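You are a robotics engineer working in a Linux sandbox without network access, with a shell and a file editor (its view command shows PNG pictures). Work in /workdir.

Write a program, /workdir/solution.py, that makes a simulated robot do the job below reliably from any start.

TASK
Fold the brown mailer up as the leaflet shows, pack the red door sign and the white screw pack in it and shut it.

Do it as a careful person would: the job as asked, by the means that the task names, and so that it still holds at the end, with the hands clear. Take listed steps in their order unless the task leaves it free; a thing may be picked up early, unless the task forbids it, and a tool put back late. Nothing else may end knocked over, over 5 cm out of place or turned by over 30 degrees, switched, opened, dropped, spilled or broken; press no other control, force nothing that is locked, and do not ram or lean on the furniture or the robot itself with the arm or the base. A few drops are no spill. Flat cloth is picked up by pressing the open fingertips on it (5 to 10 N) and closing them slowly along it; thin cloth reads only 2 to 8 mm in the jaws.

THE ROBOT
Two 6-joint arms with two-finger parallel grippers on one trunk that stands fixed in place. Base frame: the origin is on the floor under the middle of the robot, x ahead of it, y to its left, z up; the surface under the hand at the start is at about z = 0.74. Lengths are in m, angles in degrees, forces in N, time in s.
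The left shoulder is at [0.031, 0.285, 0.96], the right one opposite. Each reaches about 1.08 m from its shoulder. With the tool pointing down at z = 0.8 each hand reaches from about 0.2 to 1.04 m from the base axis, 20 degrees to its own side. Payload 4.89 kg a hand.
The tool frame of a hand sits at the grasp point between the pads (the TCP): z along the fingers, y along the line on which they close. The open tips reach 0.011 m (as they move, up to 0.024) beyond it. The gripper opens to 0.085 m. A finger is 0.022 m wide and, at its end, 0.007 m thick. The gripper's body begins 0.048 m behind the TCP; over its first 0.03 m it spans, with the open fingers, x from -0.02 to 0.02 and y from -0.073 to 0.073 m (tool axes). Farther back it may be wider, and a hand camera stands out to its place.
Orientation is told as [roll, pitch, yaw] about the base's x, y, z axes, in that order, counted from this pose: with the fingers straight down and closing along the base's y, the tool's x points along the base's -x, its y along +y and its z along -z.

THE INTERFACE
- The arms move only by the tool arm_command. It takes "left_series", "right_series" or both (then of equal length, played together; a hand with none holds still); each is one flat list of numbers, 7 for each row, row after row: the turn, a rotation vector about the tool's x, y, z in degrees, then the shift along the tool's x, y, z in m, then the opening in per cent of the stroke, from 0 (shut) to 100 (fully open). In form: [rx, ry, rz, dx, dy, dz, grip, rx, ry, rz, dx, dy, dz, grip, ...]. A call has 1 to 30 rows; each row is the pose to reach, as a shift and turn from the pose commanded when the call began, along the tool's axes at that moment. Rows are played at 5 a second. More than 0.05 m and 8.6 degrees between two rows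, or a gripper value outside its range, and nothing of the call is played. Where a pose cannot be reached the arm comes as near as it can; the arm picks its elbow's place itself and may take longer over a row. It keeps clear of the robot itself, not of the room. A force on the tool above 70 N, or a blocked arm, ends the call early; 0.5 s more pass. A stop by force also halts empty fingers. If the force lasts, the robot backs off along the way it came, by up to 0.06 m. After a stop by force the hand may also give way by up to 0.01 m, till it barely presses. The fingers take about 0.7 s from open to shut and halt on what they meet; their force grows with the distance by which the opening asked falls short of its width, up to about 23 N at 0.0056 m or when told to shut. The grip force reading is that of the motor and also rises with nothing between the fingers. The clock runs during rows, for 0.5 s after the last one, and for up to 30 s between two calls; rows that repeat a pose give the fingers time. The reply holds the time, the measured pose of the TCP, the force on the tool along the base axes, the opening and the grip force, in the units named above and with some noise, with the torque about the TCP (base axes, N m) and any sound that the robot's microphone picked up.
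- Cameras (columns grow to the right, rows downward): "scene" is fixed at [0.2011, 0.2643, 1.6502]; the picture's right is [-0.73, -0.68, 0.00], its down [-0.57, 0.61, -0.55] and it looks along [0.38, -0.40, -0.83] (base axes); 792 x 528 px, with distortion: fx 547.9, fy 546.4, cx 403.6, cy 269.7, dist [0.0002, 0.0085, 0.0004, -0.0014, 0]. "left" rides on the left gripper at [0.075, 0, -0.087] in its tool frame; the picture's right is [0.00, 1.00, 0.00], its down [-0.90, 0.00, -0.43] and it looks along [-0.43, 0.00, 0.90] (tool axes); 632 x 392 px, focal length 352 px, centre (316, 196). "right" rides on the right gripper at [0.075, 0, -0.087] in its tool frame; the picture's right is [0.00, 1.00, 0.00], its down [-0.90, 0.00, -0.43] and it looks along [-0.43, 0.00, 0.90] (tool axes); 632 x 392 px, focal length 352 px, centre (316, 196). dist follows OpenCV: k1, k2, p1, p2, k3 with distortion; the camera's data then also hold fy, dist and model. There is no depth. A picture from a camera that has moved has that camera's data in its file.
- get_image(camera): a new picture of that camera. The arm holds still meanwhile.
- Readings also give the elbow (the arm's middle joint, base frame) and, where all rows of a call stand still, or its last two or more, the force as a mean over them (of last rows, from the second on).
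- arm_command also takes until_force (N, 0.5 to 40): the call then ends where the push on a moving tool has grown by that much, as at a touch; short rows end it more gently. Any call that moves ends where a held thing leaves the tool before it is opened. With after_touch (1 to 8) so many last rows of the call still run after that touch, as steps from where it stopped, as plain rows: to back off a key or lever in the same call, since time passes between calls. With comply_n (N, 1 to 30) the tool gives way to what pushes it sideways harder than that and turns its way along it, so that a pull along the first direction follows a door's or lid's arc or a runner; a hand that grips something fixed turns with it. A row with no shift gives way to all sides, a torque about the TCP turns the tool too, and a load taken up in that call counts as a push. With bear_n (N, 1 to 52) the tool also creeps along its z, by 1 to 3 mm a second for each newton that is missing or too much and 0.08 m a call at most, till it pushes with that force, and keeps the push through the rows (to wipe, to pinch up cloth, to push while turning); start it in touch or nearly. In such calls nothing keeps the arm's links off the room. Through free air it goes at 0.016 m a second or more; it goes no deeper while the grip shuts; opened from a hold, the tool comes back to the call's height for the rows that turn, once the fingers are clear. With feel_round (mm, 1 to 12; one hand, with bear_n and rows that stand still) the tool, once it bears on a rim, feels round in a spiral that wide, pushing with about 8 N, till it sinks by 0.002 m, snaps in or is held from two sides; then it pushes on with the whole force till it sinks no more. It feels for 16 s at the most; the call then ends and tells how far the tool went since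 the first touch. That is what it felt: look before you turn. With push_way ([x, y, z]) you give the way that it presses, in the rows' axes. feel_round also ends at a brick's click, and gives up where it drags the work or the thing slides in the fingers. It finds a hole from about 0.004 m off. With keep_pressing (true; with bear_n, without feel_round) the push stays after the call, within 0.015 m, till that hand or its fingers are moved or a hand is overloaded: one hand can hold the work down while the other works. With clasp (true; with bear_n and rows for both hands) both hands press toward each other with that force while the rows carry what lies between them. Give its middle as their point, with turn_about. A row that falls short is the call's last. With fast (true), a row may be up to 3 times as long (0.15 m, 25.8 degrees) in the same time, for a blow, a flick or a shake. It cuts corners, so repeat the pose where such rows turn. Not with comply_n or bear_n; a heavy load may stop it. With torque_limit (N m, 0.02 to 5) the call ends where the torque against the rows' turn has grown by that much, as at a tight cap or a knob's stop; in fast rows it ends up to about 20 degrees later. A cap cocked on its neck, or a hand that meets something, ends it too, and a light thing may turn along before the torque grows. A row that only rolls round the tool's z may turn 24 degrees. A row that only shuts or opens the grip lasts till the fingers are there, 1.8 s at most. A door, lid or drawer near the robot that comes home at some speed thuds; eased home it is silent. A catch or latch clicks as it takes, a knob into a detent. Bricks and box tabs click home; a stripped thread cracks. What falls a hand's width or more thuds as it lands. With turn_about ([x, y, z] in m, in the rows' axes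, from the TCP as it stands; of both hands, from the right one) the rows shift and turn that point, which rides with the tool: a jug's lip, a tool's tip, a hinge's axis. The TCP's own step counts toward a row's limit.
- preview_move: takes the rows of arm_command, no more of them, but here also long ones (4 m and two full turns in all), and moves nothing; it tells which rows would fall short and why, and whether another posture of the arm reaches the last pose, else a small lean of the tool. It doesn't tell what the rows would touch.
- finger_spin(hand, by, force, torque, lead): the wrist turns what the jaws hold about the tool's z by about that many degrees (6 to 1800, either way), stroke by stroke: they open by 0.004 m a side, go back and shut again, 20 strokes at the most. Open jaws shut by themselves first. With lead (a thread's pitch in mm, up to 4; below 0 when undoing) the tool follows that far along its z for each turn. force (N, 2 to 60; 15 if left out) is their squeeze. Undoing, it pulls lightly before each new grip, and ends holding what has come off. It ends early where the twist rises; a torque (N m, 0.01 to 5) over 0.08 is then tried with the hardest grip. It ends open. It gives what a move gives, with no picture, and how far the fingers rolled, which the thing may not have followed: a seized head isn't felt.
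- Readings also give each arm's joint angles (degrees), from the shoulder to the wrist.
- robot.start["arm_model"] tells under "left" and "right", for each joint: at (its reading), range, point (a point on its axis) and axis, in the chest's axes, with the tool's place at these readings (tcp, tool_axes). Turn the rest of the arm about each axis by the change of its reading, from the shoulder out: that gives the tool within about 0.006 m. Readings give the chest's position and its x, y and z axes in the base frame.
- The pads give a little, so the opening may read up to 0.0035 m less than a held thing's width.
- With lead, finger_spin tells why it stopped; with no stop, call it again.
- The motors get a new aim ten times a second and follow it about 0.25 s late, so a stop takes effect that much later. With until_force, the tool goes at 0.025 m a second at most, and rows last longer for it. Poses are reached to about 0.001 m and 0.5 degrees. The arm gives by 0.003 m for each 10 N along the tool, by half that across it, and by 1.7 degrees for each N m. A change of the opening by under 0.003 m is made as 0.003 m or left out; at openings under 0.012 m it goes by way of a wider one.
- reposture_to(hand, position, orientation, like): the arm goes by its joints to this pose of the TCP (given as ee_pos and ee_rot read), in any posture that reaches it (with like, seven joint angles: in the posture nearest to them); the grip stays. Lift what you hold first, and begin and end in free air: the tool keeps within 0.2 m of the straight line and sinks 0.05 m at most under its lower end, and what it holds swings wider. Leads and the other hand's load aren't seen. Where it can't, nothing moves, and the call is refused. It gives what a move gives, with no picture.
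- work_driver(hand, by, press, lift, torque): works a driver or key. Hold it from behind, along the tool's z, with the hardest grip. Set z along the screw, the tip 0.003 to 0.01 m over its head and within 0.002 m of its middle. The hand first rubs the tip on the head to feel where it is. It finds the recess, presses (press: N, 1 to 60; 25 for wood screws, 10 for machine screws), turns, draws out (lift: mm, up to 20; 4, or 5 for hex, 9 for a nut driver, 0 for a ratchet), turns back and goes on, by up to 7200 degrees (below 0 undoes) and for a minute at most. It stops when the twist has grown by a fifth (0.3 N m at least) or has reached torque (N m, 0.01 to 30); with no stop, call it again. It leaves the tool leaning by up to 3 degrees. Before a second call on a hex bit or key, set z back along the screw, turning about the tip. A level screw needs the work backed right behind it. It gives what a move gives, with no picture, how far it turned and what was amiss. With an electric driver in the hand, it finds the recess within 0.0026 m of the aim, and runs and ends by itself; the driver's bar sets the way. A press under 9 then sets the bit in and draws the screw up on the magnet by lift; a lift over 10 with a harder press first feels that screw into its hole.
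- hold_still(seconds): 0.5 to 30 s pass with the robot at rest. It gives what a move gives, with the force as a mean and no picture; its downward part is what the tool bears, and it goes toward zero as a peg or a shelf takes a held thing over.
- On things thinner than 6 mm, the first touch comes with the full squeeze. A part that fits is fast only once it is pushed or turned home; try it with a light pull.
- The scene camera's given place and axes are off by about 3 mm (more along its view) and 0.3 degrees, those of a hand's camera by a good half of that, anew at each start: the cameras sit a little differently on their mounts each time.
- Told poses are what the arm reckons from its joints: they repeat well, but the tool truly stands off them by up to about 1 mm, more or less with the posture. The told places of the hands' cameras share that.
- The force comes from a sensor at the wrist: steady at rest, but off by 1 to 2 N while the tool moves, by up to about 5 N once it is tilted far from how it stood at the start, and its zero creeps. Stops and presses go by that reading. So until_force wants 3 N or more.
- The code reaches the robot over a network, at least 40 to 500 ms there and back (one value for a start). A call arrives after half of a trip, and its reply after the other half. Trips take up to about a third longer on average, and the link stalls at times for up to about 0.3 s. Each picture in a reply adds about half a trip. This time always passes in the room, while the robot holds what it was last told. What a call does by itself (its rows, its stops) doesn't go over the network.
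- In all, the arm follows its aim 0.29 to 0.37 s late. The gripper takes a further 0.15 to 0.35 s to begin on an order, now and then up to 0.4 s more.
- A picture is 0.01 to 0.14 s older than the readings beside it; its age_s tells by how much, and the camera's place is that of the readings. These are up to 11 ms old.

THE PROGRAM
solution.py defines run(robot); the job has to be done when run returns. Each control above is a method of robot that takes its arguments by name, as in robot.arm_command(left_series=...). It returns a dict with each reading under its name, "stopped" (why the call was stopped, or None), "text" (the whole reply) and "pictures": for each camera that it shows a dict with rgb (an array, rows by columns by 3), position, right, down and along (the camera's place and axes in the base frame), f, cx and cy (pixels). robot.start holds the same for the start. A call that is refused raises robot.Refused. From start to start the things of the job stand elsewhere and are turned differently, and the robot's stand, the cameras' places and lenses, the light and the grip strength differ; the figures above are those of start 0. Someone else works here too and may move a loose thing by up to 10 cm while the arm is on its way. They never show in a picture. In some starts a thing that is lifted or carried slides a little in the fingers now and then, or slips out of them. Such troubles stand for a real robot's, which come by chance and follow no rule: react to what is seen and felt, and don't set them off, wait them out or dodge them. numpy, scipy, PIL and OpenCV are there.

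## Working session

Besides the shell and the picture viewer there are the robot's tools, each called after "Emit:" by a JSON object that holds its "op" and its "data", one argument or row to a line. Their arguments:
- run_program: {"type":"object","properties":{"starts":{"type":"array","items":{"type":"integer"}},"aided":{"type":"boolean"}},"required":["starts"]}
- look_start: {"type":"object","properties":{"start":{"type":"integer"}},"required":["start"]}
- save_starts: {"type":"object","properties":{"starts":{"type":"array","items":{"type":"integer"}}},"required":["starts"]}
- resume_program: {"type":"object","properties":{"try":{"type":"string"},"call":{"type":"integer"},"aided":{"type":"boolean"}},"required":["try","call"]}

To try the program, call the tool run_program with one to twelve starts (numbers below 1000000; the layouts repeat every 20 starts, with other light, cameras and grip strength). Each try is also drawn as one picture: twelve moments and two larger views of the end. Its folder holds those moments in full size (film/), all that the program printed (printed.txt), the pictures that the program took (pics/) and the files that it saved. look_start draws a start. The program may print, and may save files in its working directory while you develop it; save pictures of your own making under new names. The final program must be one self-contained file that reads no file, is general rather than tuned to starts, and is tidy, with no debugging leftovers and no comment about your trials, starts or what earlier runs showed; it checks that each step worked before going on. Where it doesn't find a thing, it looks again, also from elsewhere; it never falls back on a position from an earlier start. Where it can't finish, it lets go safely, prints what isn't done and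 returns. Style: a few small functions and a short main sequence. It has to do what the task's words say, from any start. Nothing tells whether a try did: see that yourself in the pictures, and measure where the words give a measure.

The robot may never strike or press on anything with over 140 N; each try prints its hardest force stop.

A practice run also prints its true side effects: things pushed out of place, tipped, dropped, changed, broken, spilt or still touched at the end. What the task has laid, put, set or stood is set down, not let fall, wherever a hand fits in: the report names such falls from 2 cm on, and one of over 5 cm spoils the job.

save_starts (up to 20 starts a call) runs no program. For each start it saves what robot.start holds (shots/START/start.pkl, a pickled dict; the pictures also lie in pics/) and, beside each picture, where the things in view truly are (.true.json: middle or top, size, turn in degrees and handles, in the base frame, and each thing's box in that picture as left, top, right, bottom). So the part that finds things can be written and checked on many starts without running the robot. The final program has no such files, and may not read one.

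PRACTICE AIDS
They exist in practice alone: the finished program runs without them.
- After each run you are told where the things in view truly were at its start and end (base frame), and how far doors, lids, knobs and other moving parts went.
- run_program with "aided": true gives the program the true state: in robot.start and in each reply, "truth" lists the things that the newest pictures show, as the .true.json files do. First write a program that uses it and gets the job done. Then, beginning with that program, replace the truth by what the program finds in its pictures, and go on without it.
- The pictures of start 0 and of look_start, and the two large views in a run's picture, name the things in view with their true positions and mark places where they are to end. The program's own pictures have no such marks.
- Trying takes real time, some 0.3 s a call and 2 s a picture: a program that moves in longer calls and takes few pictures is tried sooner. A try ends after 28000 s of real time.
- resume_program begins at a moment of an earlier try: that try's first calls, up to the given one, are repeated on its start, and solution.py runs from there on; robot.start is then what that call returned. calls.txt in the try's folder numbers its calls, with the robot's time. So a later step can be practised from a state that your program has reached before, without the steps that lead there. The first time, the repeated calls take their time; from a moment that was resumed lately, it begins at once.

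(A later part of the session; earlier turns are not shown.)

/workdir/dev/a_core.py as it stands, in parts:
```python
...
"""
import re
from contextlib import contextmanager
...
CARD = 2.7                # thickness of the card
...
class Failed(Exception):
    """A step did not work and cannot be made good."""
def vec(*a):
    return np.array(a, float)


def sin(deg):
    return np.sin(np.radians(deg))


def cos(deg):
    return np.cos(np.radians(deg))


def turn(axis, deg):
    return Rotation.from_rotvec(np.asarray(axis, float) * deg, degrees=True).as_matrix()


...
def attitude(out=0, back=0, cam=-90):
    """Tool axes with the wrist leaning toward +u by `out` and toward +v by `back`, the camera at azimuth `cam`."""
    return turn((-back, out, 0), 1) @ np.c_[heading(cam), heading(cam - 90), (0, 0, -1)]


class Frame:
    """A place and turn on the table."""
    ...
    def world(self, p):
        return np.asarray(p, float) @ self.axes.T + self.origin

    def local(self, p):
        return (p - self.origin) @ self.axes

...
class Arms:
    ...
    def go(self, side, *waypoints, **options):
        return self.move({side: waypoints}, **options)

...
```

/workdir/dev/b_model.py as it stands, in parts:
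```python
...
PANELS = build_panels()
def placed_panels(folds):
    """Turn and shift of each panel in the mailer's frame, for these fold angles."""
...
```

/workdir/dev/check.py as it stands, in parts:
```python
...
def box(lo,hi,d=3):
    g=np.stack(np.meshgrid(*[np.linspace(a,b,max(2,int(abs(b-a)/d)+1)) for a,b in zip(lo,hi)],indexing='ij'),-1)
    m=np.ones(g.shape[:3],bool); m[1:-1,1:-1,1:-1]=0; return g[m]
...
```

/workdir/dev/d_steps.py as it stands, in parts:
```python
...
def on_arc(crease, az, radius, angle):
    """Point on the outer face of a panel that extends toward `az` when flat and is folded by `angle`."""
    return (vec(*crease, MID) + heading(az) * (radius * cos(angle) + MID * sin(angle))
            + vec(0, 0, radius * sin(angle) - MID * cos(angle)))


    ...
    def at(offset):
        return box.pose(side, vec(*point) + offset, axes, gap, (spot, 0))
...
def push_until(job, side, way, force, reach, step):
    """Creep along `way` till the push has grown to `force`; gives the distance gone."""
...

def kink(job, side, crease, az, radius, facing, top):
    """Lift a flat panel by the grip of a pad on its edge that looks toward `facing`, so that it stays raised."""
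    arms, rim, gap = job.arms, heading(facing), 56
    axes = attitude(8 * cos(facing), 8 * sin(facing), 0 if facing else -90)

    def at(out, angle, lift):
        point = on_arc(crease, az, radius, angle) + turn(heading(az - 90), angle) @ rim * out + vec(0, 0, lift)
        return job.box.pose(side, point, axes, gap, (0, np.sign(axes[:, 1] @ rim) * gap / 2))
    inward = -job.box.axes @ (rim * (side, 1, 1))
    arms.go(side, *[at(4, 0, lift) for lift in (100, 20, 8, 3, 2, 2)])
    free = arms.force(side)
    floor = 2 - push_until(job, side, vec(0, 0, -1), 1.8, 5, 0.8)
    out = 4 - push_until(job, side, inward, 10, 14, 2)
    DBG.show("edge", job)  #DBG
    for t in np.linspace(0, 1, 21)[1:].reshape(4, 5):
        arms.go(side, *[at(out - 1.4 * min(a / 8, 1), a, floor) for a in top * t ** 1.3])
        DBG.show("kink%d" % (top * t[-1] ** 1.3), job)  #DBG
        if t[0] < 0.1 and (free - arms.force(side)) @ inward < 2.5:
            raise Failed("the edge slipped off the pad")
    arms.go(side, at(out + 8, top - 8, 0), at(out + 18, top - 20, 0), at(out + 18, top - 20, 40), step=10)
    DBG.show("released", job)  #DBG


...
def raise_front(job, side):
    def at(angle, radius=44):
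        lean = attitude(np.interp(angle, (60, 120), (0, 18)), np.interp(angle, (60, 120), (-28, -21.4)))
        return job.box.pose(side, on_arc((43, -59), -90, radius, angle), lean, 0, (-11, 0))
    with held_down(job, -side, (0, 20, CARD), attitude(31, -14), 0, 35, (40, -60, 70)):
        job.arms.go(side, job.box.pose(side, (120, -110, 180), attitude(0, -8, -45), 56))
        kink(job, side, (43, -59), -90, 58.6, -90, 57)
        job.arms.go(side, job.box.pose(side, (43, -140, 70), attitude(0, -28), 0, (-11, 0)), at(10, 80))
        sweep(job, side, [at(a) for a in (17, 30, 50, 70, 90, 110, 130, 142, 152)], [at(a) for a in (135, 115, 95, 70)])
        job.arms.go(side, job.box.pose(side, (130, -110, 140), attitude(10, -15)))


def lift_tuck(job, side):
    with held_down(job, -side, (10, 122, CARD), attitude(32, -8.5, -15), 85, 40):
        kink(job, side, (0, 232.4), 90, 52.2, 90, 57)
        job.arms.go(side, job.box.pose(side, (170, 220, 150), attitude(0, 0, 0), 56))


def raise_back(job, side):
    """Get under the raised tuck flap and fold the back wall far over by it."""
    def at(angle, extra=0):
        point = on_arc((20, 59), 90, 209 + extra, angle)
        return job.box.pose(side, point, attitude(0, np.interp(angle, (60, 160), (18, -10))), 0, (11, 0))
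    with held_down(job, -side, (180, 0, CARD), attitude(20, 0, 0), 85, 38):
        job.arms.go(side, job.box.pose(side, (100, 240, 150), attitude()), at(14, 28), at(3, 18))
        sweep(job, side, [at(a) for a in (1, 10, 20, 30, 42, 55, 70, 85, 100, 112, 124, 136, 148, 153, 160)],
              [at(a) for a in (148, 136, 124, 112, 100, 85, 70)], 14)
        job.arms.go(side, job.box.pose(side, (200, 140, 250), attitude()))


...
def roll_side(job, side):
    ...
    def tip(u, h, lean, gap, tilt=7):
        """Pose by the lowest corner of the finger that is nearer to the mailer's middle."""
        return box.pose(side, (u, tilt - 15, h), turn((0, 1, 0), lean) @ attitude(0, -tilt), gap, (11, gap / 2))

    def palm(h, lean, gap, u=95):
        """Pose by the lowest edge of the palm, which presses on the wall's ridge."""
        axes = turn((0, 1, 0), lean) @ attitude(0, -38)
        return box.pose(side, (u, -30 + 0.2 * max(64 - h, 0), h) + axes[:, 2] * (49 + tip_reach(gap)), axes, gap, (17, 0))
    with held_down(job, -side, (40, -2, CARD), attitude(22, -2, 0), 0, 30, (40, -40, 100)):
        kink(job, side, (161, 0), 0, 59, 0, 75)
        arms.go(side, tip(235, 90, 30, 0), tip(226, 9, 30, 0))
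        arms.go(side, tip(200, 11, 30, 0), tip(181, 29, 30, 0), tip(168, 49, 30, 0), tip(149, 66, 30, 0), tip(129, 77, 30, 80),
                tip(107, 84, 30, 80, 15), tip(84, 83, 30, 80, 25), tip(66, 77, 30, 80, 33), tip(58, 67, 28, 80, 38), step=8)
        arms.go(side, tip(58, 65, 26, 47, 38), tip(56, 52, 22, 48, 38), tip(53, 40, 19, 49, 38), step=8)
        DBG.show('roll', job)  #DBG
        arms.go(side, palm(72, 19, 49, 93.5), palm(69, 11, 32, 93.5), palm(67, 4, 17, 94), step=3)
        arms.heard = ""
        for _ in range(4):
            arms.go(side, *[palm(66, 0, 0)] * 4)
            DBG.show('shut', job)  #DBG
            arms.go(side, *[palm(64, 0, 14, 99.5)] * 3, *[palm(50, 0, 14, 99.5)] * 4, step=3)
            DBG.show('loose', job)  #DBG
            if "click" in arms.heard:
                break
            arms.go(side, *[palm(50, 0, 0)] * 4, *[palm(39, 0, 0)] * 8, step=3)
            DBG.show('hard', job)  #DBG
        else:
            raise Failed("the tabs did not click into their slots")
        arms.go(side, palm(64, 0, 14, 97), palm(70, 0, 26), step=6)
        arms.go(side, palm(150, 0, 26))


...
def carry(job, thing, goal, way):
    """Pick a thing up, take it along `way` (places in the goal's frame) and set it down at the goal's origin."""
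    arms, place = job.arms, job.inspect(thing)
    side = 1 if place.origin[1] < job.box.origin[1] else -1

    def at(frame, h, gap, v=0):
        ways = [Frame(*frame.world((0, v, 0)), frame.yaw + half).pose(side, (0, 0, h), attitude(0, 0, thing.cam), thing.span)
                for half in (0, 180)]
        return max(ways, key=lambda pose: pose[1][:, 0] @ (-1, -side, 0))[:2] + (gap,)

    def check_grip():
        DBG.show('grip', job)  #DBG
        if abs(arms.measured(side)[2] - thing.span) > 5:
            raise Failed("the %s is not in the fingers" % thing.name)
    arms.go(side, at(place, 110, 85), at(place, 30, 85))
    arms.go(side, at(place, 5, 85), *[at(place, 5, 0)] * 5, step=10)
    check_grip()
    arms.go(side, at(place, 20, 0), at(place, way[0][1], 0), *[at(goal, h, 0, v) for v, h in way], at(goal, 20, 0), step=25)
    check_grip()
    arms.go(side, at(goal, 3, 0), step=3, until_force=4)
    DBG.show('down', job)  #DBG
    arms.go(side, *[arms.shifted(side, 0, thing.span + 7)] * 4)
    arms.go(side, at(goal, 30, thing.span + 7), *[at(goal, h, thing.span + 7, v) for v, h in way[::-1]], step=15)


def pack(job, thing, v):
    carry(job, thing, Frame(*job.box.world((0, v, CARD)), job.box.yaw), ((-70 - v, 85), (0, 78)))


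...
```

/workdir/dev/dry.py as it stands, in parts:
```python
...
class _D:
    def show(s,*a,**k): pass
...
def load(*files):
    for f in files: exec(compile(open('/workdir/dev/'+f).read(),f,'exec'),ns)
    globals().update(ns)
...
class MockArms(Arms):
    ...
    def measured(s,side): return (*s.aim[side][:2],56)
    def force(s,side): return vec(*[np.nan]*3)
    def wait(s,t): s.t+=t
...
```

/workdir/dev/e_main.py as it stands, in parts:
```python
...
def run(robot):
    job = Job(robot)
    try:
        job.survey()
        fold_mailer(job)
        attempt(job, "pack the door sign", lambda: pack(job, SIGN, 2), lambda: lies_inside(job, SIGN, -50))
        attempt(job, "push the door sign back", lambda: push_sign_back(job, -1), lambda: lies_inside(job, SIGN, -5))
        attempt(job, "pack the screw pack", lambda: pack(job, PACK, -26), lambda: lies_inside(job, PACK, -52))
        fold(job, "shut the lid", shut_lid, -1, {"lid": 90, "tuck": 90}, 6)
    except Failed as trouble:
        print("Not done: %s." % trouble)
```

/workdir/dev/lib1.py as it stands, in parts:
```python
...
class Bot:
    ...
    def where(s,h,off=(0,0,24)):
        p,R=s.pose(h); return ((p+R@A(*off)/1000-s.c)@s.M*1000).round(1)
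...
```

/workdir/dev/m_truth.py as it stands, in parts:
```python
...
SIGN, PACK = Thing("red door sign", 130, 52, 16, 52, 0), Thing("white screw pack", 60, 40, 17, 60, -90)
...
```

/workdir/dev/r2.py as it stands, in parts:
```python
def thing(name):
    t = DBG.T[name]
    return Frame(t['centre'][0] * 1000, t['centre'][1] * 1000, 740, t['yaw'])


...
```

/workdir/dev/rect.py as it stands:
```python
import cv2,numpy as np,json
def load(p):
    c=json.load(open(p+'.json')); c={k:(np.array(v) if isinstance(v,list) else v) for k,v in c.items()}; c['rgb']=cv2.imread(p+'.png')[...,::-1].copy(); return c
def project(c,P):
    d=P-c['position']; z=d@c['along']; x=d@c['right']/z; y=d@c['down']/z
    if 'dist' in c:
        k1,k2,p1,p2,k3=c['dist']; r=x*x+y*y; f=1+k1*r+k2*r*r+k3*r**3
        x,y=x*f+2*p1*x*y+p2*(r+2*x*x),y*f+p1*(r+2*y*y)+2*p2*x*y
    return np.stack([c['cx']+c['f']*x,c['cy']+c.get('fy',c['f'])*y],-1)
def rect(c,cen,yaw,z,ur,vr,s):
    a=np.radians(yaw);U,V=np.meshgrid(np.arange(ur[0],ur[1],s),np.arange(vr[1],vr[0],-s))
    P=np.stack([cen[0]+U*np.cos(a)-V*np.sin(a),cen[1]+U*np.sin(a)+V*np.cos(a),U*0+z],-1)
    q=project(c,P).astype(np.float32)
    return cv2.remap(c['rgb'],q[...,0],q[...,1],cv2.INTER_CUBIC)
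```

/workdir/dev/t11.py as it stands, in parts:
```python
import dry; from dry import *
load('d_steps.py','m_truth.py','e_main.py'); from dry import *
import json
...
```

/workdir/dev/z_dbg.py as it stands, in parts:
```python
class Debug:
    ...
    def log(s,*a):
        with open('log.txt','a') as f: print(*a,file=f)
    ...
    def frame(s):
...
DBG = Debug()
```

```bash
cd /workdir/dev; python3 - <<'E'
s=open('d_steps.py').read()
def rep(a,b):
    global s
    assert s.count(a)>=1,a
    s=s.replace(a,b)
a=s.index("    out = 4 - push_until(job, side, inward, 10"); b=s.index("    arms.go(side, at(out + 8")
s=s[:a]+'''    out, angle = 4 - push_until(job, side, inward, push, 14, 2), 0
    DBG.show("edge", job)  #DBG
    for goal in top * vec(0.05, 0.12, 0.22, 0.35, 0.55, 0.78, 1):
        felt = (free - arms.force(side)) @ (inward * cos(angle) - vec(0, 0, sin(angle)))
        if felt < 3:
            raise Failed("the edge slipped off the pad")
        out -= np.clip((push + 2 - felt) / 5, -0.5, 1)
        arms.go(side, *[at(out, a, floor) for a in np.linspace(angle, goal, 4)[1:]])
        angle = goal
        DBG.show("kink%d" % angle, job)  #DBG
'''+s[b:]
rep("def kink(job, side, crease, az, radius, facing, top):","def kink(job, side, crease, az, radius, facing, top, push):")
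rep("-90, 58.6, -90, 57)","-90, 58.6, -90, 57, 12.5)"); rep("90, 52.2, 90, 57)","90, 52.2, 90, 57, 11.5)"); rep("0, 59, 0, 75)","0, 59, 0, 75, 9.5)")
rep("attitude(31, -14), 0, 35, (40, -60, 70))","attitude(31, -16), 0, 50, (40, -60, 55))")
rep("(0, 20, CARD)","(0, 21, CARD)")
rep("point = on_arc((20, 59), 90, 209 + extra, angle)","point = on_arc((20, 59), 90, np.interp(angle, (140, 172), (209, 202)) + extra, angle)")
rep("136, 148, 153, 160)],\n              [at(a) for a in (148,","136, 148, 160, 171)],\n              [at(a) for a in (160, 148,")
rep("attitude(22, -2, 0), 0, 30, (40, -40, 100))","attitude(22, -5, 0), 0, 34, (20, -55, 72))")
a=s.index("        for _ in range(4):\n            arms.go(side, *[palm(66"); b=s.index("        arms.go(side, palm(64, 0, 14, 97)")
s=s[:a]+'''        loose = [palm(66, 0, 0)] * 4, [palm(64, 0, 14, 99.5)] * 3 + [palm(50, 0, 14, 99.5)] * 4
        firm = [palm(50, 0, 0)] * 4 + [palm(40, 0, 0)] * 8
        for press in [*loose, firm] * 4:
            arms.go(side, *press, step=3)
            DBG.show('press', job)  #DBG
            if arms.heard.count("click") >= 2:
                break
        else:
            raise Failed("the tabs did not click into their slots")
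'''+s[b:]
rep('''    arms.go(side, at(place, 5, 85), *[at(place, 5, 0)] * 5, step=10)
''','''    if arms.go(side, at(place, 6, 85), step=5, until_force=8):
        raise Failed("the fingers came down on something")
    arms.go(side, *[at(place, 6, 0)] * 5)
''')
rep("at(goal, 3, 0), step=3","at(goal, 4.5, 0), step=3")
rep('''def pack(job, thing, v):
    carry(job, thing, Frame(*job.box.world((0, v, CARD)), job.box.yaw), ((-70 - v, 85), (0, 78)))''','''def pack(job, thing, v, h):
    carry(job, thing, Frame(*job.box.world((0, v, h)), job.box.yaw), ((-70 - v, 86 - h), (0, 82 - h)))''')
rep("thing.span + 7","thing.span + 6")
open('d_steps.py','w').write(s)
s=open('e_main.py').read()
rep("pack(job, SIGN, 2)","pack(job, SIGN, 1, 11)"); rep("pack(job, PACK, -26)","pack(job, PACK, -26, CARD)")
open('e_main.py','w').write(s)
E
sed -i 's/s.heard=.click.$/s.heard="click click"/; s/def force(s,side): return vec(\*\[np.nan\]\*3)/def force(s,side): return vec(*[np.nan]*3)/' dry.py
cat > vis0.py <<'E'
import pickle,glob,cv2,numpy as np
ns={}
exec(open('/workdir/dev/a_core.py').read()+open('/workdir/dev/b_model.py').read(),ns); globals().update(ns)
from rect import project
def sil(p,box,folds):
    f=Frame(*box); m=np.zeros(p['rgb'].shape[:2],np.uint8); c={k:np.array(v) if k!='rgb' else v for k,v in p.items()}
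    for n,(R,t) in placed_panels(folds).items():
        o=np.array(PANELS[n][3],float)
        for h in (0,CARD): cv2.fillPoly(m,[np.round(project(c,f.world(np.c_[o,np.full(len(o),h)]@R.T+t)/1000)*8).astype(np.int32)],1,shift=3)
    return m
if __name__=='__main__':
    T=[]
    for r,n,sd in (('041_start15',1,1),('041_start15',2,-1),('041_start15',7,1),('041_start7',12,-1),('041_start14',13,1),('041_start11',22,1)):
        L=pickle.load(open(f'/workdir/runs/{r}/look_{n:02d}.pkl','rb')); p=L['pics'][sd]; im=p['rgb'][...,::-1].copy()
        cv2.drawContours(im,cv2.findContours(sil(p,L['box'],L['folds']),cv2.RETR_LIST,cv2.CHAIN_APPROX_NONE)[0],-1,(0,255,0),1); T.append(im)
    cv2.imwrite('/tmp/a.png',np.vstack([np.hstack(T[i:i+2]) for i in (0,2,4)]))
E
python3 vis0.py
```

```text
(no output)
```

View /tmp/a.png

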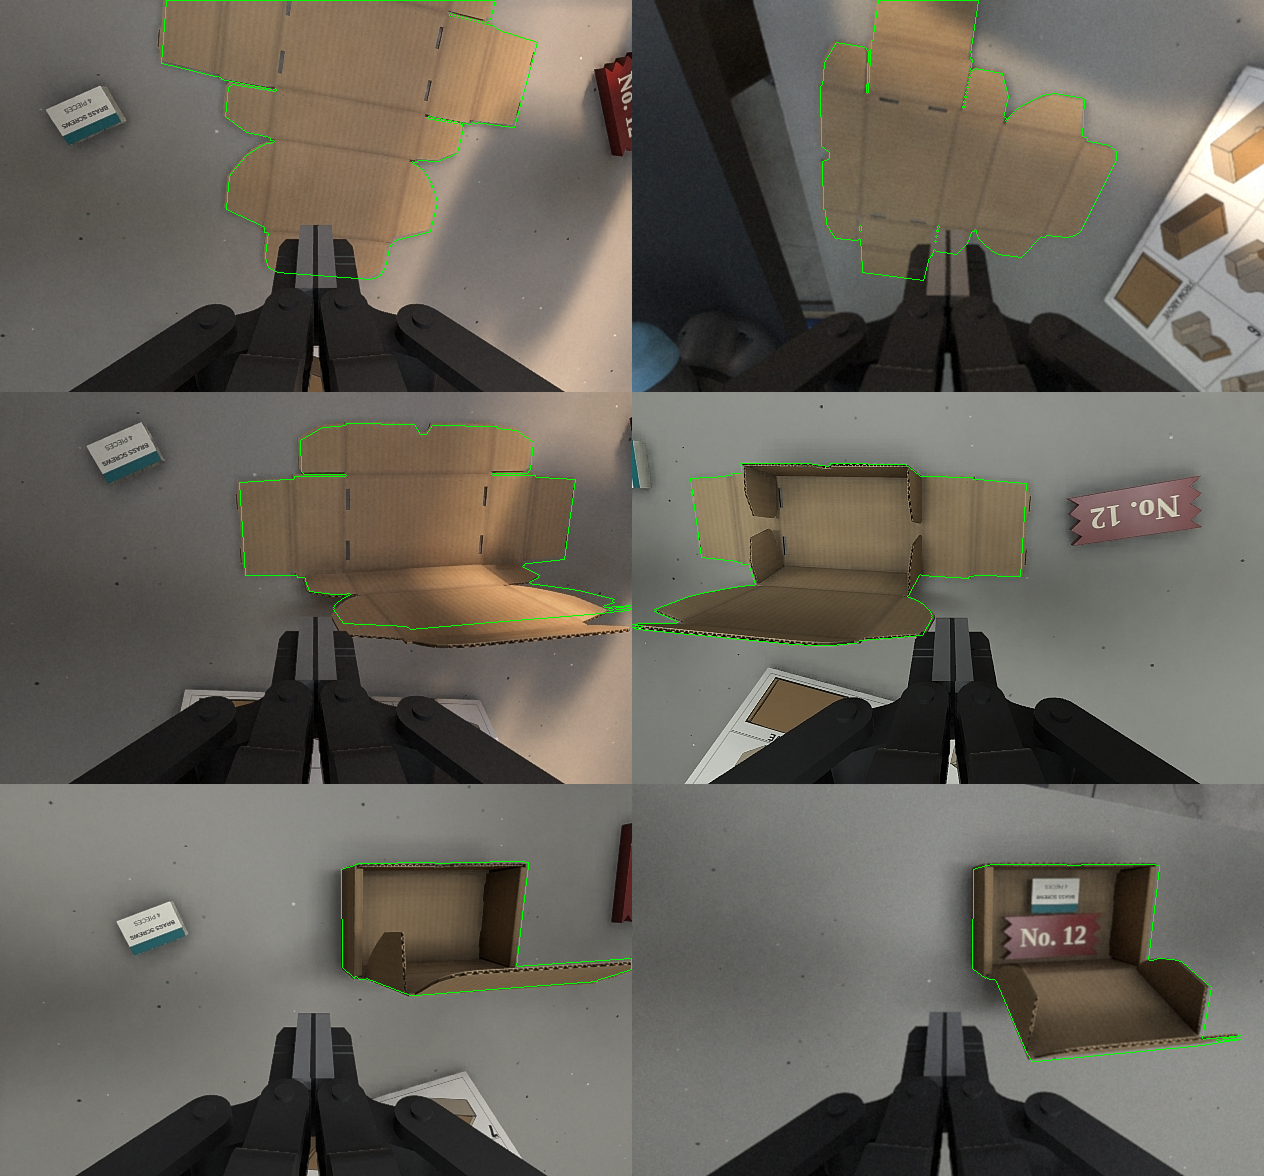

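```bash
cd /workdir/dev; cat > vis1.py <<'E'
from vis0 import *
def chroma(rgb):
    l=np.log(cv2.GaussianBlur(rgb.astype(np.float32),(0,0),0.8)+4); c=np.dstack([l[...,0]-l[...,1],l[...,1]-l[...,2]])
    lit=rgb.max(2)>50; grey=lit&(c.sum(2)<np.percentile(c.sum(2)[lit],50))
    return c-np.median(c[grey],axis=0),l[...,1],np.median(c[grey],axis=0)
for r in sorted(glob.glob('/workdir/runs/041*')):
  for n in (1,7,15):
    try: L=pickle.load(open(f'{r}/look_{n:02d}.pkl','rb'))
    except: continue
    for sd,p in list(L['pics'].items())[:1]:
        c,l,w=chroma(p['rgb']); m=sil(p,L['box'],L['folds']); lit=p['rgb'].max(2)>45
        ins=(cv2.erode(m,np.ones((9,9)))>0); ins[225:]=0; out=(cv2.dilate(m,np.ones((11,11)))==0)&(cv2.dilate(m,np.ones((61,61)))>0)&lit; out[225:]=0
        q=lambda a:np.percentile(a,[2,50,98]).round(2).tolist()
        print(r[-7:],n,'w',w.round(2),'card RB',q(c.sum(2)[ins]),'RG',q(c[...,0][ins]),'GB',q(c[...,1][ins]),'G',q(p['rgb'][...,1][ins]),'| table RB',q(c.sum(2)[out]))
T=[]
for r,n,sd in (('041_start15',1,1),('041_start15',7,-1),('041_start19',2,1),('041_start0',1,1)):
    p=pickle.load(open(f'/workdir/runs/{r}/look_{n:02d}.pkl','rb'))['pics'][sd]; c,l,w=chroma(p['rgb'])
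    g=lambda a:cv2.applyColorMap(np.clip(a*200+80,0,255).astype(np.uint8),cv2.COLORMAP_TURBO)
    T.append(cv2.resize(np.hstack([p['rgb'][...,::-1],g(c.sum(2)),g(c[...,0]-c[...,1])]),None,fx=.7,fy=.7,interpolation=cv2.INTER_AREA))
cv2.imwrite('/tmp/a.png',np.vstack(T))
E
python3 vis1.py
```

```text
_start0 1 w [0.05 0.08] card RB [0.32, 0.36, 0.38] RG [0.12, 0.14, 0.15] GB [0.19, 0.22, 0.24] G [119.0, 137.0, 148.0] | table RB [-0.08, -0.0, 0.03]
_start0 7 w [0.05 0.09] card RB [0.32, 0.35, 0.38] RG [0.12, 0.14, 0.16] GB [0.19, 0.22, 0.24] G [113.0, 145.0, 157.0] | table RB [-0.08, -0.0, 0.03]
start11 1 w [-0.01  0.03] card RB [0.33, 0.37, 0.4] RG [0.13, 0.15, 0.17] GB [0.19, 0.22, 0.24] G [99.0, 119.0, 130.0] | table RB [-0.02, -0.0, 0.02]
start11 7 w [-0.01  0.03] card RB [0.33, 0.38, 0.42] RG [0.14, 0.16, 0.19] GB [0.18, 0.22, 0.24] G [75.0, 120.0, 137.0] | table RB [-0.01, -0.0, 0.02]
start11 15 w [-0.01  0.03] card RB [0.34, 0.4, 0.85] RG [0.14, 0.17, 0.35] GB [0.19, 0.23, 0.52] G [19.0, 80.0, 107.0] | table RB [-0.02, 0.0, 0.03]
start14 1 w [0.   0.04] card RB [0.33, 0.37, 0.39] RG [0.14, 0.15, 0.16] GB [0.19, 0.22, 0.23] G [87.0, 111.0, 125.0] | table RB [-0.01, -0.0, 0.01]
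start14 7 w [0.   0.04] card RB [0.31, 0.38, 0.43] RG [0.14, 0.16, 0.19] GB [0.17, 0.22, 0.24] G [65.0, 103.0, 124.0] | table RB [-0.01, -0.0, 0.02]
start14 15 w [0.   0.04] card RB [0.34, 0.39, 0.82] RG [0.15, 0.17, 0.33] GB [0.19, 0.23, 0.5] G [19.0, 79.0, 108.0] | table RB [-0.01, 0.0, 0.04]
start15 1 w [0.03 0.04] card RB [0.32, 0.37, 0.5] RG [0.13, 0.16, 0.22] GB [0.17, 0.21, 0.29] G [98.0, 114.0, 153.0] | table RB [-0.03, 0.01, 0.18]
start15 7 w [0.02 0.04] card RB [0.35, 0.42, 0.62] RG [0.15, 0.2, 0.27] GB [0.18, 0.22, 0.35] G [66.0, 94.0, 161.0] | table RB [-0.03, 0.02, 0.16]
start15 15 w [0.02 0.03] card RB [0.33, 0.5, 1.11] RG [0.16, 0.22, 0.47] GB [0.16, 0.27, 0.65] G [17.0, 66.0, 121.0] | table RB [-0.03, 0.03, 0.15]
start19 1 w [-0.01  0.04] card RB [0.33, 0.37, 0.4] RG [0.13, 0.15, 0.17] GB [0.18, 0.22, 0.24] G [92.0, 127.0, 141.0] | table RB [-0.02, -0.0, 0.03]
start19 7 w [-0.01  0.04] card RB [0.34, 0.38, 0.44] RG [0.14, 0.16, 0.2] GB [0.18, 0.22, 0.25] G [75.0, 122.0, 137.0] | table RB [-0.02, -0.0, 0.33]
start19 15 w [-0.01  0.04] card RB [0.34, 0.41, 0.86] RG [0.14, 0.18, 0.35] GB [0.19, 0.24, 0.52] G [24.0, 83.0, 134.0] | table RB [-0.01, 0.0, 0.02]
_start7 1 w [-0.04  0.02] card RB [0.33, 0.36, 0.39] RG [0.13, 0.14, 0.16] GB [0.19, 0.22, 0.24] G [112.0, 140.0, 151.0] | table RB [-0.02, 0.0, 0.02]
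_start7 7 w [-0.04  0.02] card RB [0.32, 0.36, 0.39] RG [0.13, 0.14, 0.16] GB [0.19, 0.22, 0.24] G [115.0, 149.0, 163.0] | table RB [-0.02, -0.0, 0.12]
_start7 15 w [-0.04  0.01] card RB [0.33, 0.4, 0.81] RG [0.14, 0.17, 0.33] GB [0.19, 0.23, 0.49] G [27.0, 98.0, 143.0] | table RB [-0.01, 0.01, 0.03]
```

View /tmp/a.png

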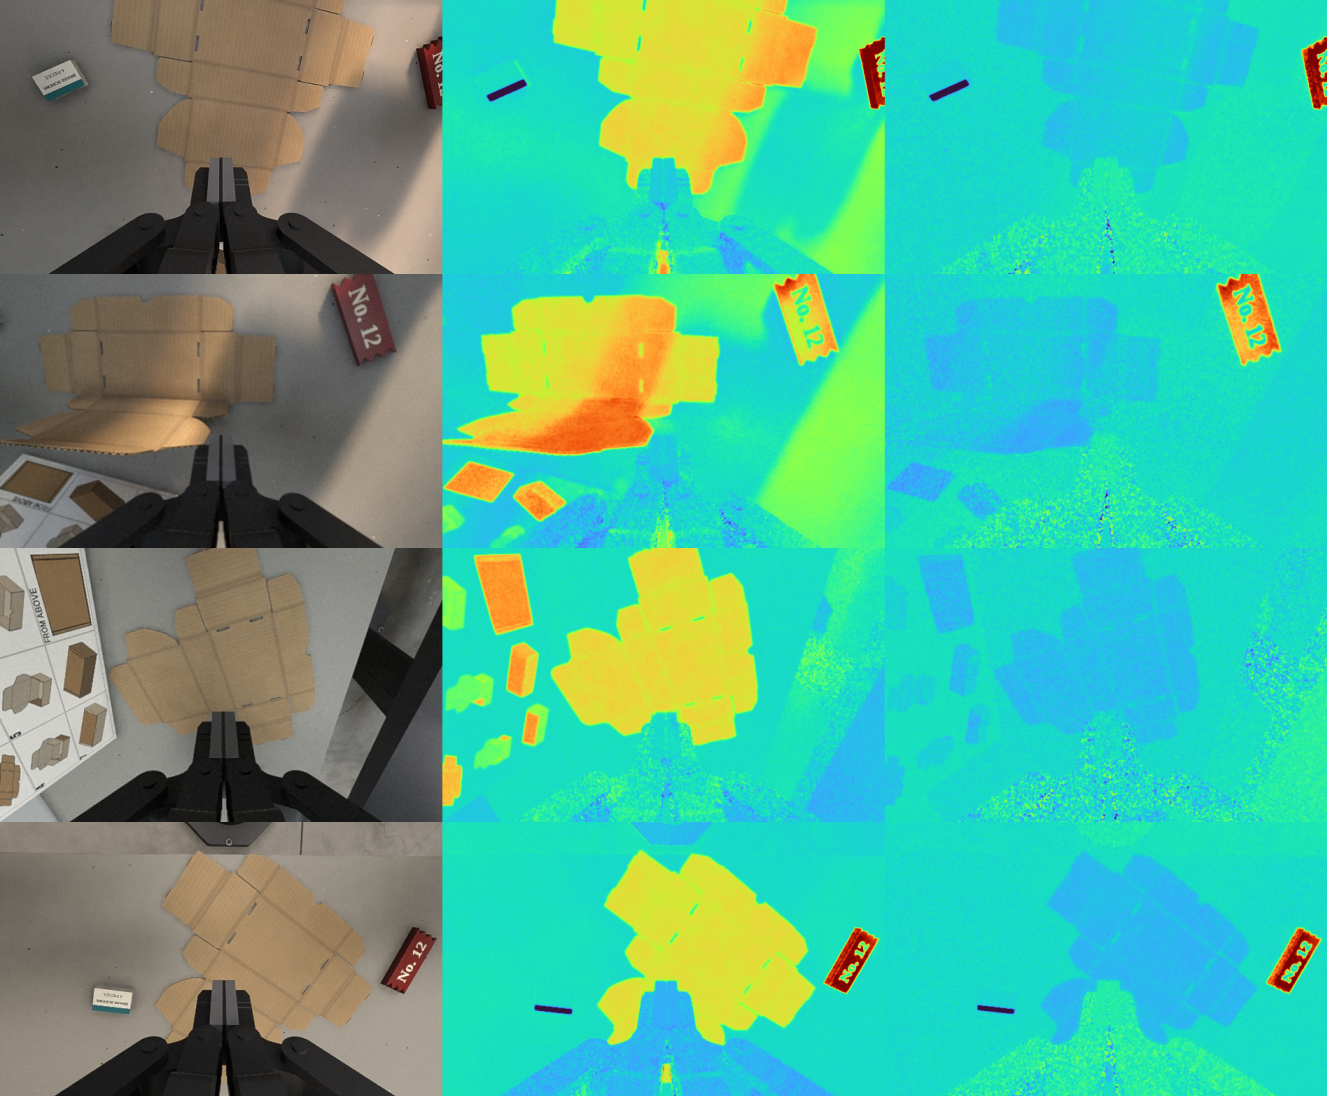

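```bash
cd /workdir/dev; cat >> b_model.py <<'E'


def faces(box, folds):
    """Outlines of both faces of every panel, in the base frame."""
    return [box.world(np.array([(*p, h) for p in PANELS[name][3]]) @ axes.T + shift)
            for name, (axes, shift) in placed_panels(folds).items() for h in (0, CARD)]


Thing = namedtuple("Thing", "name length width height span cam")   # span: what the jaws close on; cam: see attitude
SIGN = Thing("door sign", 130, 52, 16, 52, 0)
PACK = Thing("screw pack", 60, 40, 17, 60, -90)


def corners(place, thing, h=0, band=(-0.5, 0.5)):
    """Corners of a thing's outline at height h, or of a band along it."""
    u, (v0, v1) = thing.length / 2, thing.width * vec(*band)
    return place.world([(-u, v0, h), (u, v0, h), (u, v1, h), (-u, v1, h)])
E
sed -i 's/^import re$/import re\nfrom collections import namedtuple/' a_core.py
cat > c_vision.py <<'E'


# ---------------------------------------------------------------- seeing

def filled(shape, outlines):
    mask = np.zeros(shape, np.uint8)
    for outline in outlines:
        cv2.fillPoly(mask, [np.round(outline * 16).astype(np.int32)], 1, shift=4)
    return mask


def sampled(image, pixels):
    return ndimage.map_coordinates(image, (pixels[..., 1], pixels[..., 0]), order=1)


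class View:
    """A hand camera's picture as maps of evidence: +1 where a colour is, -1 where it is not, 0 under the gripper."""

    def __init__(self, picture, side, gap):
        self.side, self.focal, self.centre = side, picture["f"], vec(picture["cx"], picture["cy"])
        self.told = vec(*picture["position"]) * 1000, np.c_[picture["right"], picture["down"], picture["along"]]
        self.mount(np.zeros(6))
        red, green, blue = np.log(cv2.GaussianBlur(picture["rgb"].astype(np.float32), (0, 0), 0.8) + 4).transpose(2, 0, 1)
        fingers = vec((2, 215), (48, 225), (55, 283), (130, 295), (290, 400), (0, 400)) + (gap * 1.45, 0)
        self.clear = 1.0 - filled(red.shape, [fingers * (s, 1) + (self.centre[0], 0) for s in (1, -1)] if gap > 5 else
                                  [np.r_[fingers, fingers[::-1] * (-1, 1)] + (self.centre[0], 0)])
        lit = (self.clear > 0) & (green > np.percentile(green, 90) - 0.8)
        grey = lit & (red - blue < np.percentile((red - blue)[lit], 45))
        ruddy, yellow = red - green - np.median((red - green)[grey]), green - blue - np.median((green - blue)[grey])
        self.warmth = np.clip(ruddy + yellow, -0.1, 0.45)
        card = np.clip((ruddy + yellow - 0.21) / 0.07, -1, 1)
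        card[(ruddy - yellow > 0.15) | (yellow - ruddy > 0.33)] = -1
        reds = cv2.morphologyEx(np.uint8((ruddy - yellow > 0.2) & (ruddy > 0.25)), cv2.MORPH_OPEN, np.ones((3, 3)))
        blots = cv2.findContours(reds * np.uint8(self.clear), cv2.RETR_EXTERNAL, cv2.CHAIN_APPROX_SIMPLE)[0]
        self.card = card * self.clear
        self.red = (filled(red.shape, map(cv2.convexHull, blots)) * 2.0 - 1) * self.clear
        self.teal = np.clip((-ruddy - 0.25) / 0.1, -1, 1) * self.clear
        self.pale = np.clip(blue - np.median(blue[lit]), -0.4, 0.4) * self.clear

    def mount(self, error):
        """Correct the camera's told place by a shift along its axes and a turn about them."""
        position, axes = self.told
        self.position, self.axes = position + axes @ error[:3], axes @ turn(error[3:], 1)

    def pixels(self, points):
        p = (points - self.position) @ self.axes
        return self.centre + self.focal * p[..., :2] / np.maximum(p[..., 2:], 1)


class Plan:
    """A square grid on a level plane, on which pictures and shapes are compared as a camera sees them."""

    def __init__(self, middle, cell, cells):
        self.middle, self.cell, self.cells = middle, cell, cells

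    def points(self, margin=0):
        steps = np.arange(-self.cells - margin, self.cells + margin + 1) * self.cell
        return self.middle + np.dstack(np.meshgrid(steps, steps, 0))

    def evidence(self, view, image, margin=0):
        return sampled(image, view.pixels(self.points(margin))).astype(np.float32)

    def shadow(self, view, outlines):
        rays = [outline - view.position for outline in outlines]
        hits = [view.position + ray * (self.middle[2] - view.position[2]) / np.minimum(ray[:, 2:], -1) for ray in rays]
        return filled((2 * self.cells + 1,) * 2, [(hit - self.middle)[:, :2] / self.cell + self.cells for hit in hits])


def match(views, layers, start, plan, reach, turns):
    """Shift and turn `start` to where its `layers` {evidence: outlines} best cover the pictures.

    Gives the score, that frame, and the share of the first layer that was seen there."""
    margin, best = int(reach / plan.cell), (-np.inf,)
    seen = [{kind: plan.evidence(view, getattr(view, kind), margin) for kind in layers(start)} for view in views]
    for yaw in start.yaw + np.asarray(turns):
        scores, shapes = 0, []
        for view, evidence in zip(views, seen):
            for kind, outlines in layers(Frame(*start.origin, yaw)).items():
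                shape = np.float32(plan.shadow(view, outlines))
                fringe = cv2.dilate(shape, np.ones((5, 5))) - shape
                scores += cv2.matchTemplate(np.dstack((evidence[kind], np.maximum(evidence[kind], 0))),
                                            np.dstack((shape, -0.5 * fringe)), cv2.TM_CCORR)
                shapes.append((evidence[kind], shape))
        _, score, _, (i, j) = cv2.minMaxLoc(scores)
        if score > best[0]:
            share = max((image[j:, i:][:len(shape), :len(shape)] * shape).sum() / max(shape.sum(), 1)
                        for image, shape in shapes[::len(evidence)])
            best = score, Frame(*start.origin + vec(i - margin, j - margin, 0) * plan.cell, yaw), share
    return best


def find_thing(views, thing, around, reach):
    """Place of the sign or the pack within `reach` of a frame, or None."""
    def layers(place):
        if thing is SIGN:
            return {"red": [corners(place, thing, h) for h in (0, thing.height / 2, thing.height)]}
        return {"teal": [corners(place, thing, thing.height, (-0.5, -0.25))],
                "pale": [corners(place, thing, thing.height, (-0.25, 0.5))]}
    place = around
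    for cell, reach, turns in ((4, reach, range(0, 360, 10)), (2, 12, range(-12, 13, 3)), (1, 4, range(-3, 4))):
        plan = Plan(place.origin + (0, 0, thing.height), cell, int(thing.length * 0.7 / cell))
        _, place, share = match(views, layers, place, plan, reach, turns)
    return place if share > 0.3 else None


def find_mailer(views, box, before, expected, reach, turns):
    """Rough place and fold angles of the mailer, whose panels may have gone from `before` to `expected`; or None."""
    def slid(box, folds, reach, turns):
        return *match(views, lambda frame: {"card": faces(frame, folds)}, box, Plan(box.origin, 4, 85), reach, turns), folds
    states = [before, {**before, **expected}] if expected else [before]
    _, box, _, folds = max((slid(box, folds, reach, turns) for folds in states), key=lambda found: found[0])
    _, box, share, _ = slid(box, folds, 40, range(-4, 5, 2))
    plan = Plan(box.origin, 2, 170)
    seen = [plan.evidence(view, view.card) for view in views]

    def score(folds):
        return (sum((plan.shadow(view, faces(box, folds)) * evidence).sum() for view, evidence in zip(views, seen))
                - 1.5 * sum(abs(folds.get(name, 0) - angle) for name, angle in expected.items()))
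    for name in list(expected) * 2:
        angles = np.linspace(before.get(name, 0), expected[name], 9)
        folds = max(({**folds, name: angle} for angle in angles), key=score)
    return (box, folds) if share > 0.4 else None


def rim_points(box, folds):
    """Points every few mm along the panels' edges, and the edges' directions there."""
    outlines = faces(box, folds)
    starts = np.concatenate(outlines)
    edges = np.concatenate([np.roll(outline, -1, 0) for outline in outlines]) - starts
    counts = np.round(np.linalg.norm(edges, axis=1) / 5.07).astype(int)
    index = np.repeat(np.arange(len(counts)), counts)
    shares = np.concatenate([(np.arange(n) + 0.5) / n for n in counts])
    return starts[index] + edges[index] * shares[:, None], edges[index] / np.linalg.norm(edges[index], axis=1)[:, None]


def silhouette_edges(view, box, folds, reach):
    """Which rim points lie on the mailer's silhouette, its normals there, and where the picture shows the edge."""
    points, along = rim_points(box, folds)
    pixels = view.pixels(points)
    normals = (view.pixels(points + along) - pixels)[:, ::-1] * (1, -1)
    normals /= np.linalg.norm(normals, axis=1)[:, None] + 1e-9
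    mask = filled(np.multiply(view.card.shape, 3), [view.pixels(outline) * 3 for outline in faces(box, folds)])

    def across(steps):
        return pixels[:, None] + normals[:, None] * vec(*steps)[:, None]
    normals *= np.where(sampled(mask, across([0.7]) * 3), -1, 1)
    inside = sampled(mask, across((-3, -0.7, 0.7, 2, 4)) * 3)
    steps = np.arange(-reach - 2, reach + 2.1, 0.5)
    profile = sampled(view.warmth, across(steps))
    drop = profile[:, :-8] + profile[:, 2:-6] - profile[:, 6:-2] - profile[:, 8:]
    peak = np.argmax(drop * (1 - 0.3 * (steps[4:-4] / reach) ** 2), axis=1)
    slope = np.maximum(-np.diff(profile), 0) * (np.abs(np.arange(len(steps) - 1) - peak[:, None] - 3.5) < 4)
    offset = (slope * (steps[1:] - 0.25)).sum(1) / (slope.sum(1) + 1e-9)
    good = ((inside == (1, 1, 0, 0, 0)).all(1) & (drop.max(1) > 0.25)
            & (sampled(view.clear, across((-4, 4))) > 0.9).all(1))
    return good, normals[good], (pixels + normals * offset[:, None])[good]


def fit_mailer(views, box, folds, loose, calibrate=False):
    """Refine the mailer's place and its `loose` angles, and the cameras' mounts if asked, on the silhouette's edges."""
    start = vec(*box.origin[:2], box.yaw, *[folds.get(name, 0) for name in loose], *[0] * 12 * calibrate)
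    doubt = vec(100, 100, 50, *[3] * len(loose), *[0.5, 0.5, 0.5, 0.05, 0.05, 0.05] * 2 * calibrate)

    def state(x):
        for view in views if calibrate else ():
            view.mount(x[-12:-6] if view.side > 0 else x[-6:])
        return Frame(x[0], x[1], box.origin[2], x[2]), {**folds, **dict(zip(loose, x[3:]))}

    def misfit(x, edges):
        points = rim_points(*state(x))[0]
        return np.concatenate([((view.pixels(points[good]) - found) * normals).sum(1)
                               for view, (good, normals, found) in zip(views, edges)])
    x = start
    for reach in (14, 10, 7, 5, 3, 3):
        edges = [silhouette_edges(view, *state(x), reach) for view in views]
        errors = misfit(x, edges)
        slopes = np.array([(misfit(x + step, edges) - errors) / 0.01 for step in np.eye(len(x)) * 0.01]).T
        change = np.zeros(len(x))
        for _ in range(5):
            weighted = slopes.T / (1 + (4 * (errors + slopes @ change) / reach) ** 2)
            change = np.linalg.solve(weighted @ slopes + np.diag(doubt ** -2), (start - x) / doubt ** 2 - weighted @ errors)
        x = x + change
    return *state(x), {1: x[-12:-6], -1: x[-6:]}
E
cat > vis2.py <<'E'
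import pickle,glob,cv2,sys,time,numpy as np
ns={}
for f in('a_core','b_model','c_vision'): exec(compile(open(f'/workdir/dev/{f}.py').read(),f,'exec'),ns)
globals().update(ns); np.set_printoptions(precision=1,suppress=True,linewidth=200)
def views(L,mounts=None):
    V=[View(p,s,L['hands'][s][2]) for s,p in L['pics'].items()]
    for v in V:
        if mounts: v.mount(mounts[v.side])
    return V
def err(b,L): t=Frame(*L['box']); return np.r_[t.local(b.origin)[:2],(b.yaw-t.yaw+180)%360-180]
ld=lambda r,n: pickle.load(open(f'{r}/look_{n:02d}.pkl','rb'))
if __name__=='__main__':
  for r in sorted(glob.glob('/workdir/runs/041*')):
    A,B=ld(r,1),ld(r,2); t=time.time(); V=views(A)
    box,folds=find_mailer(V,Frame(480,-30,740,-90),{},{},300,range(-180,180,5)); t1=time.time()-t
    b1=fit_mailer(V,box,folds,[])[0]; W=views(B); b2=fit_mailer(W,b1,folds,[])[0]
    per=[err(fit_mailer([v],b1,folds,[])[0],A) for v in V]
    t=time.time(); b3,_,m=fit_mailer(V+W,b1,folds,[],True)
    print(r[-7:],'coarse',err(box,A),'R',per[0],'L',per[1],'both',err(b1,A),'turned',err(b2,A),'calib',err(b3,A),m[1][:3],m[1][3:]*10,m[-1][:3],'%.1fs %.1fs'%(t1,time.time()-t))
E
python3 vis2.py
```

```text
_start0 coarse [-0.2  0.8 -0.4] R [ 0.9 -1.7  0.1] L [ 4.9 -0.   0.1] both [ 1.1 -1.3  0.1] turned [3.  0.6 0.5] calib [ 0.1  1.  -0. ] [-0.   1.4  1.5] [-1.5 -0.9 -0.1] [0.3 1.4 3.6] 2.1s 0.8s
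start11 coarse [-0.3 -1.9 -0.6] R [3.6 0.3 0.3] L [ 0.5 -2.4  0.1] both [ 3.3 -0.5  0.3] turned [-0.8  0.3  0.1] calib [ 0.8 -0.8  0.2] [1.8 0.7 0.9] [-0.4  0.7  0.8] [-1.1  0.2  2. ] 2.1s 0.4s
start14 coarse [ 3.7 -2.3  0.3] R [ 2.6 -0.3 -0.1] L [ 1.4 -0.9 -0.1] both [ 1.9 -0.5 -0.1] turned [-2.1  1.6 -0.1] calib [0.3 0.8 0. ] [ 1.5 -0.6  2.1] [ 0.   1.3 -1.6] [ 1.3  0.4 -1.9] 1.3s 0.4s
start15 coarse [ 1.6 -1.7  0.2] R [ 2.8 -1.4 -0. ] L [-0.4 -1.5 -0.4] both [ 2.  -1.3 -0.2] turned [2.9 0.2 0.2] calib [ 0.4 -0.9 -0.2] [1.4 0.5 0.5] [-1.2  0.3  0.4] [0.2 0.  1.1] 1.3s 0.4s
start19 coarse [-0.5  2.2 -0.3] R [-0.5  2.5  0.1] L [ 1.1  0.1 -0.2] both [0.6 1.9 0.1] turned [-1.4 -0.   0. ] calib [-0.9  1.1 -0. ] [-0.3 -1.4  2.4] [ 0.7 -0.4  0.9] [ 0.5 -0.3  1.3] 1.3s 0.4s
_start7 coarse [-1.5 -1.7  0.2] R [ 1.2 -2.   0.6] L [-2.  -1.5 -0.1] both [-1.8 -1.4 -0. ] turned [-2.6  0.7 -0.1] calib [-0.9  0.3  0.1] [-0.1 -0.1  5.4] [-0.8 -1.6  1.1] [-1.3  0.   1.6] 1.3s 0.4s
```

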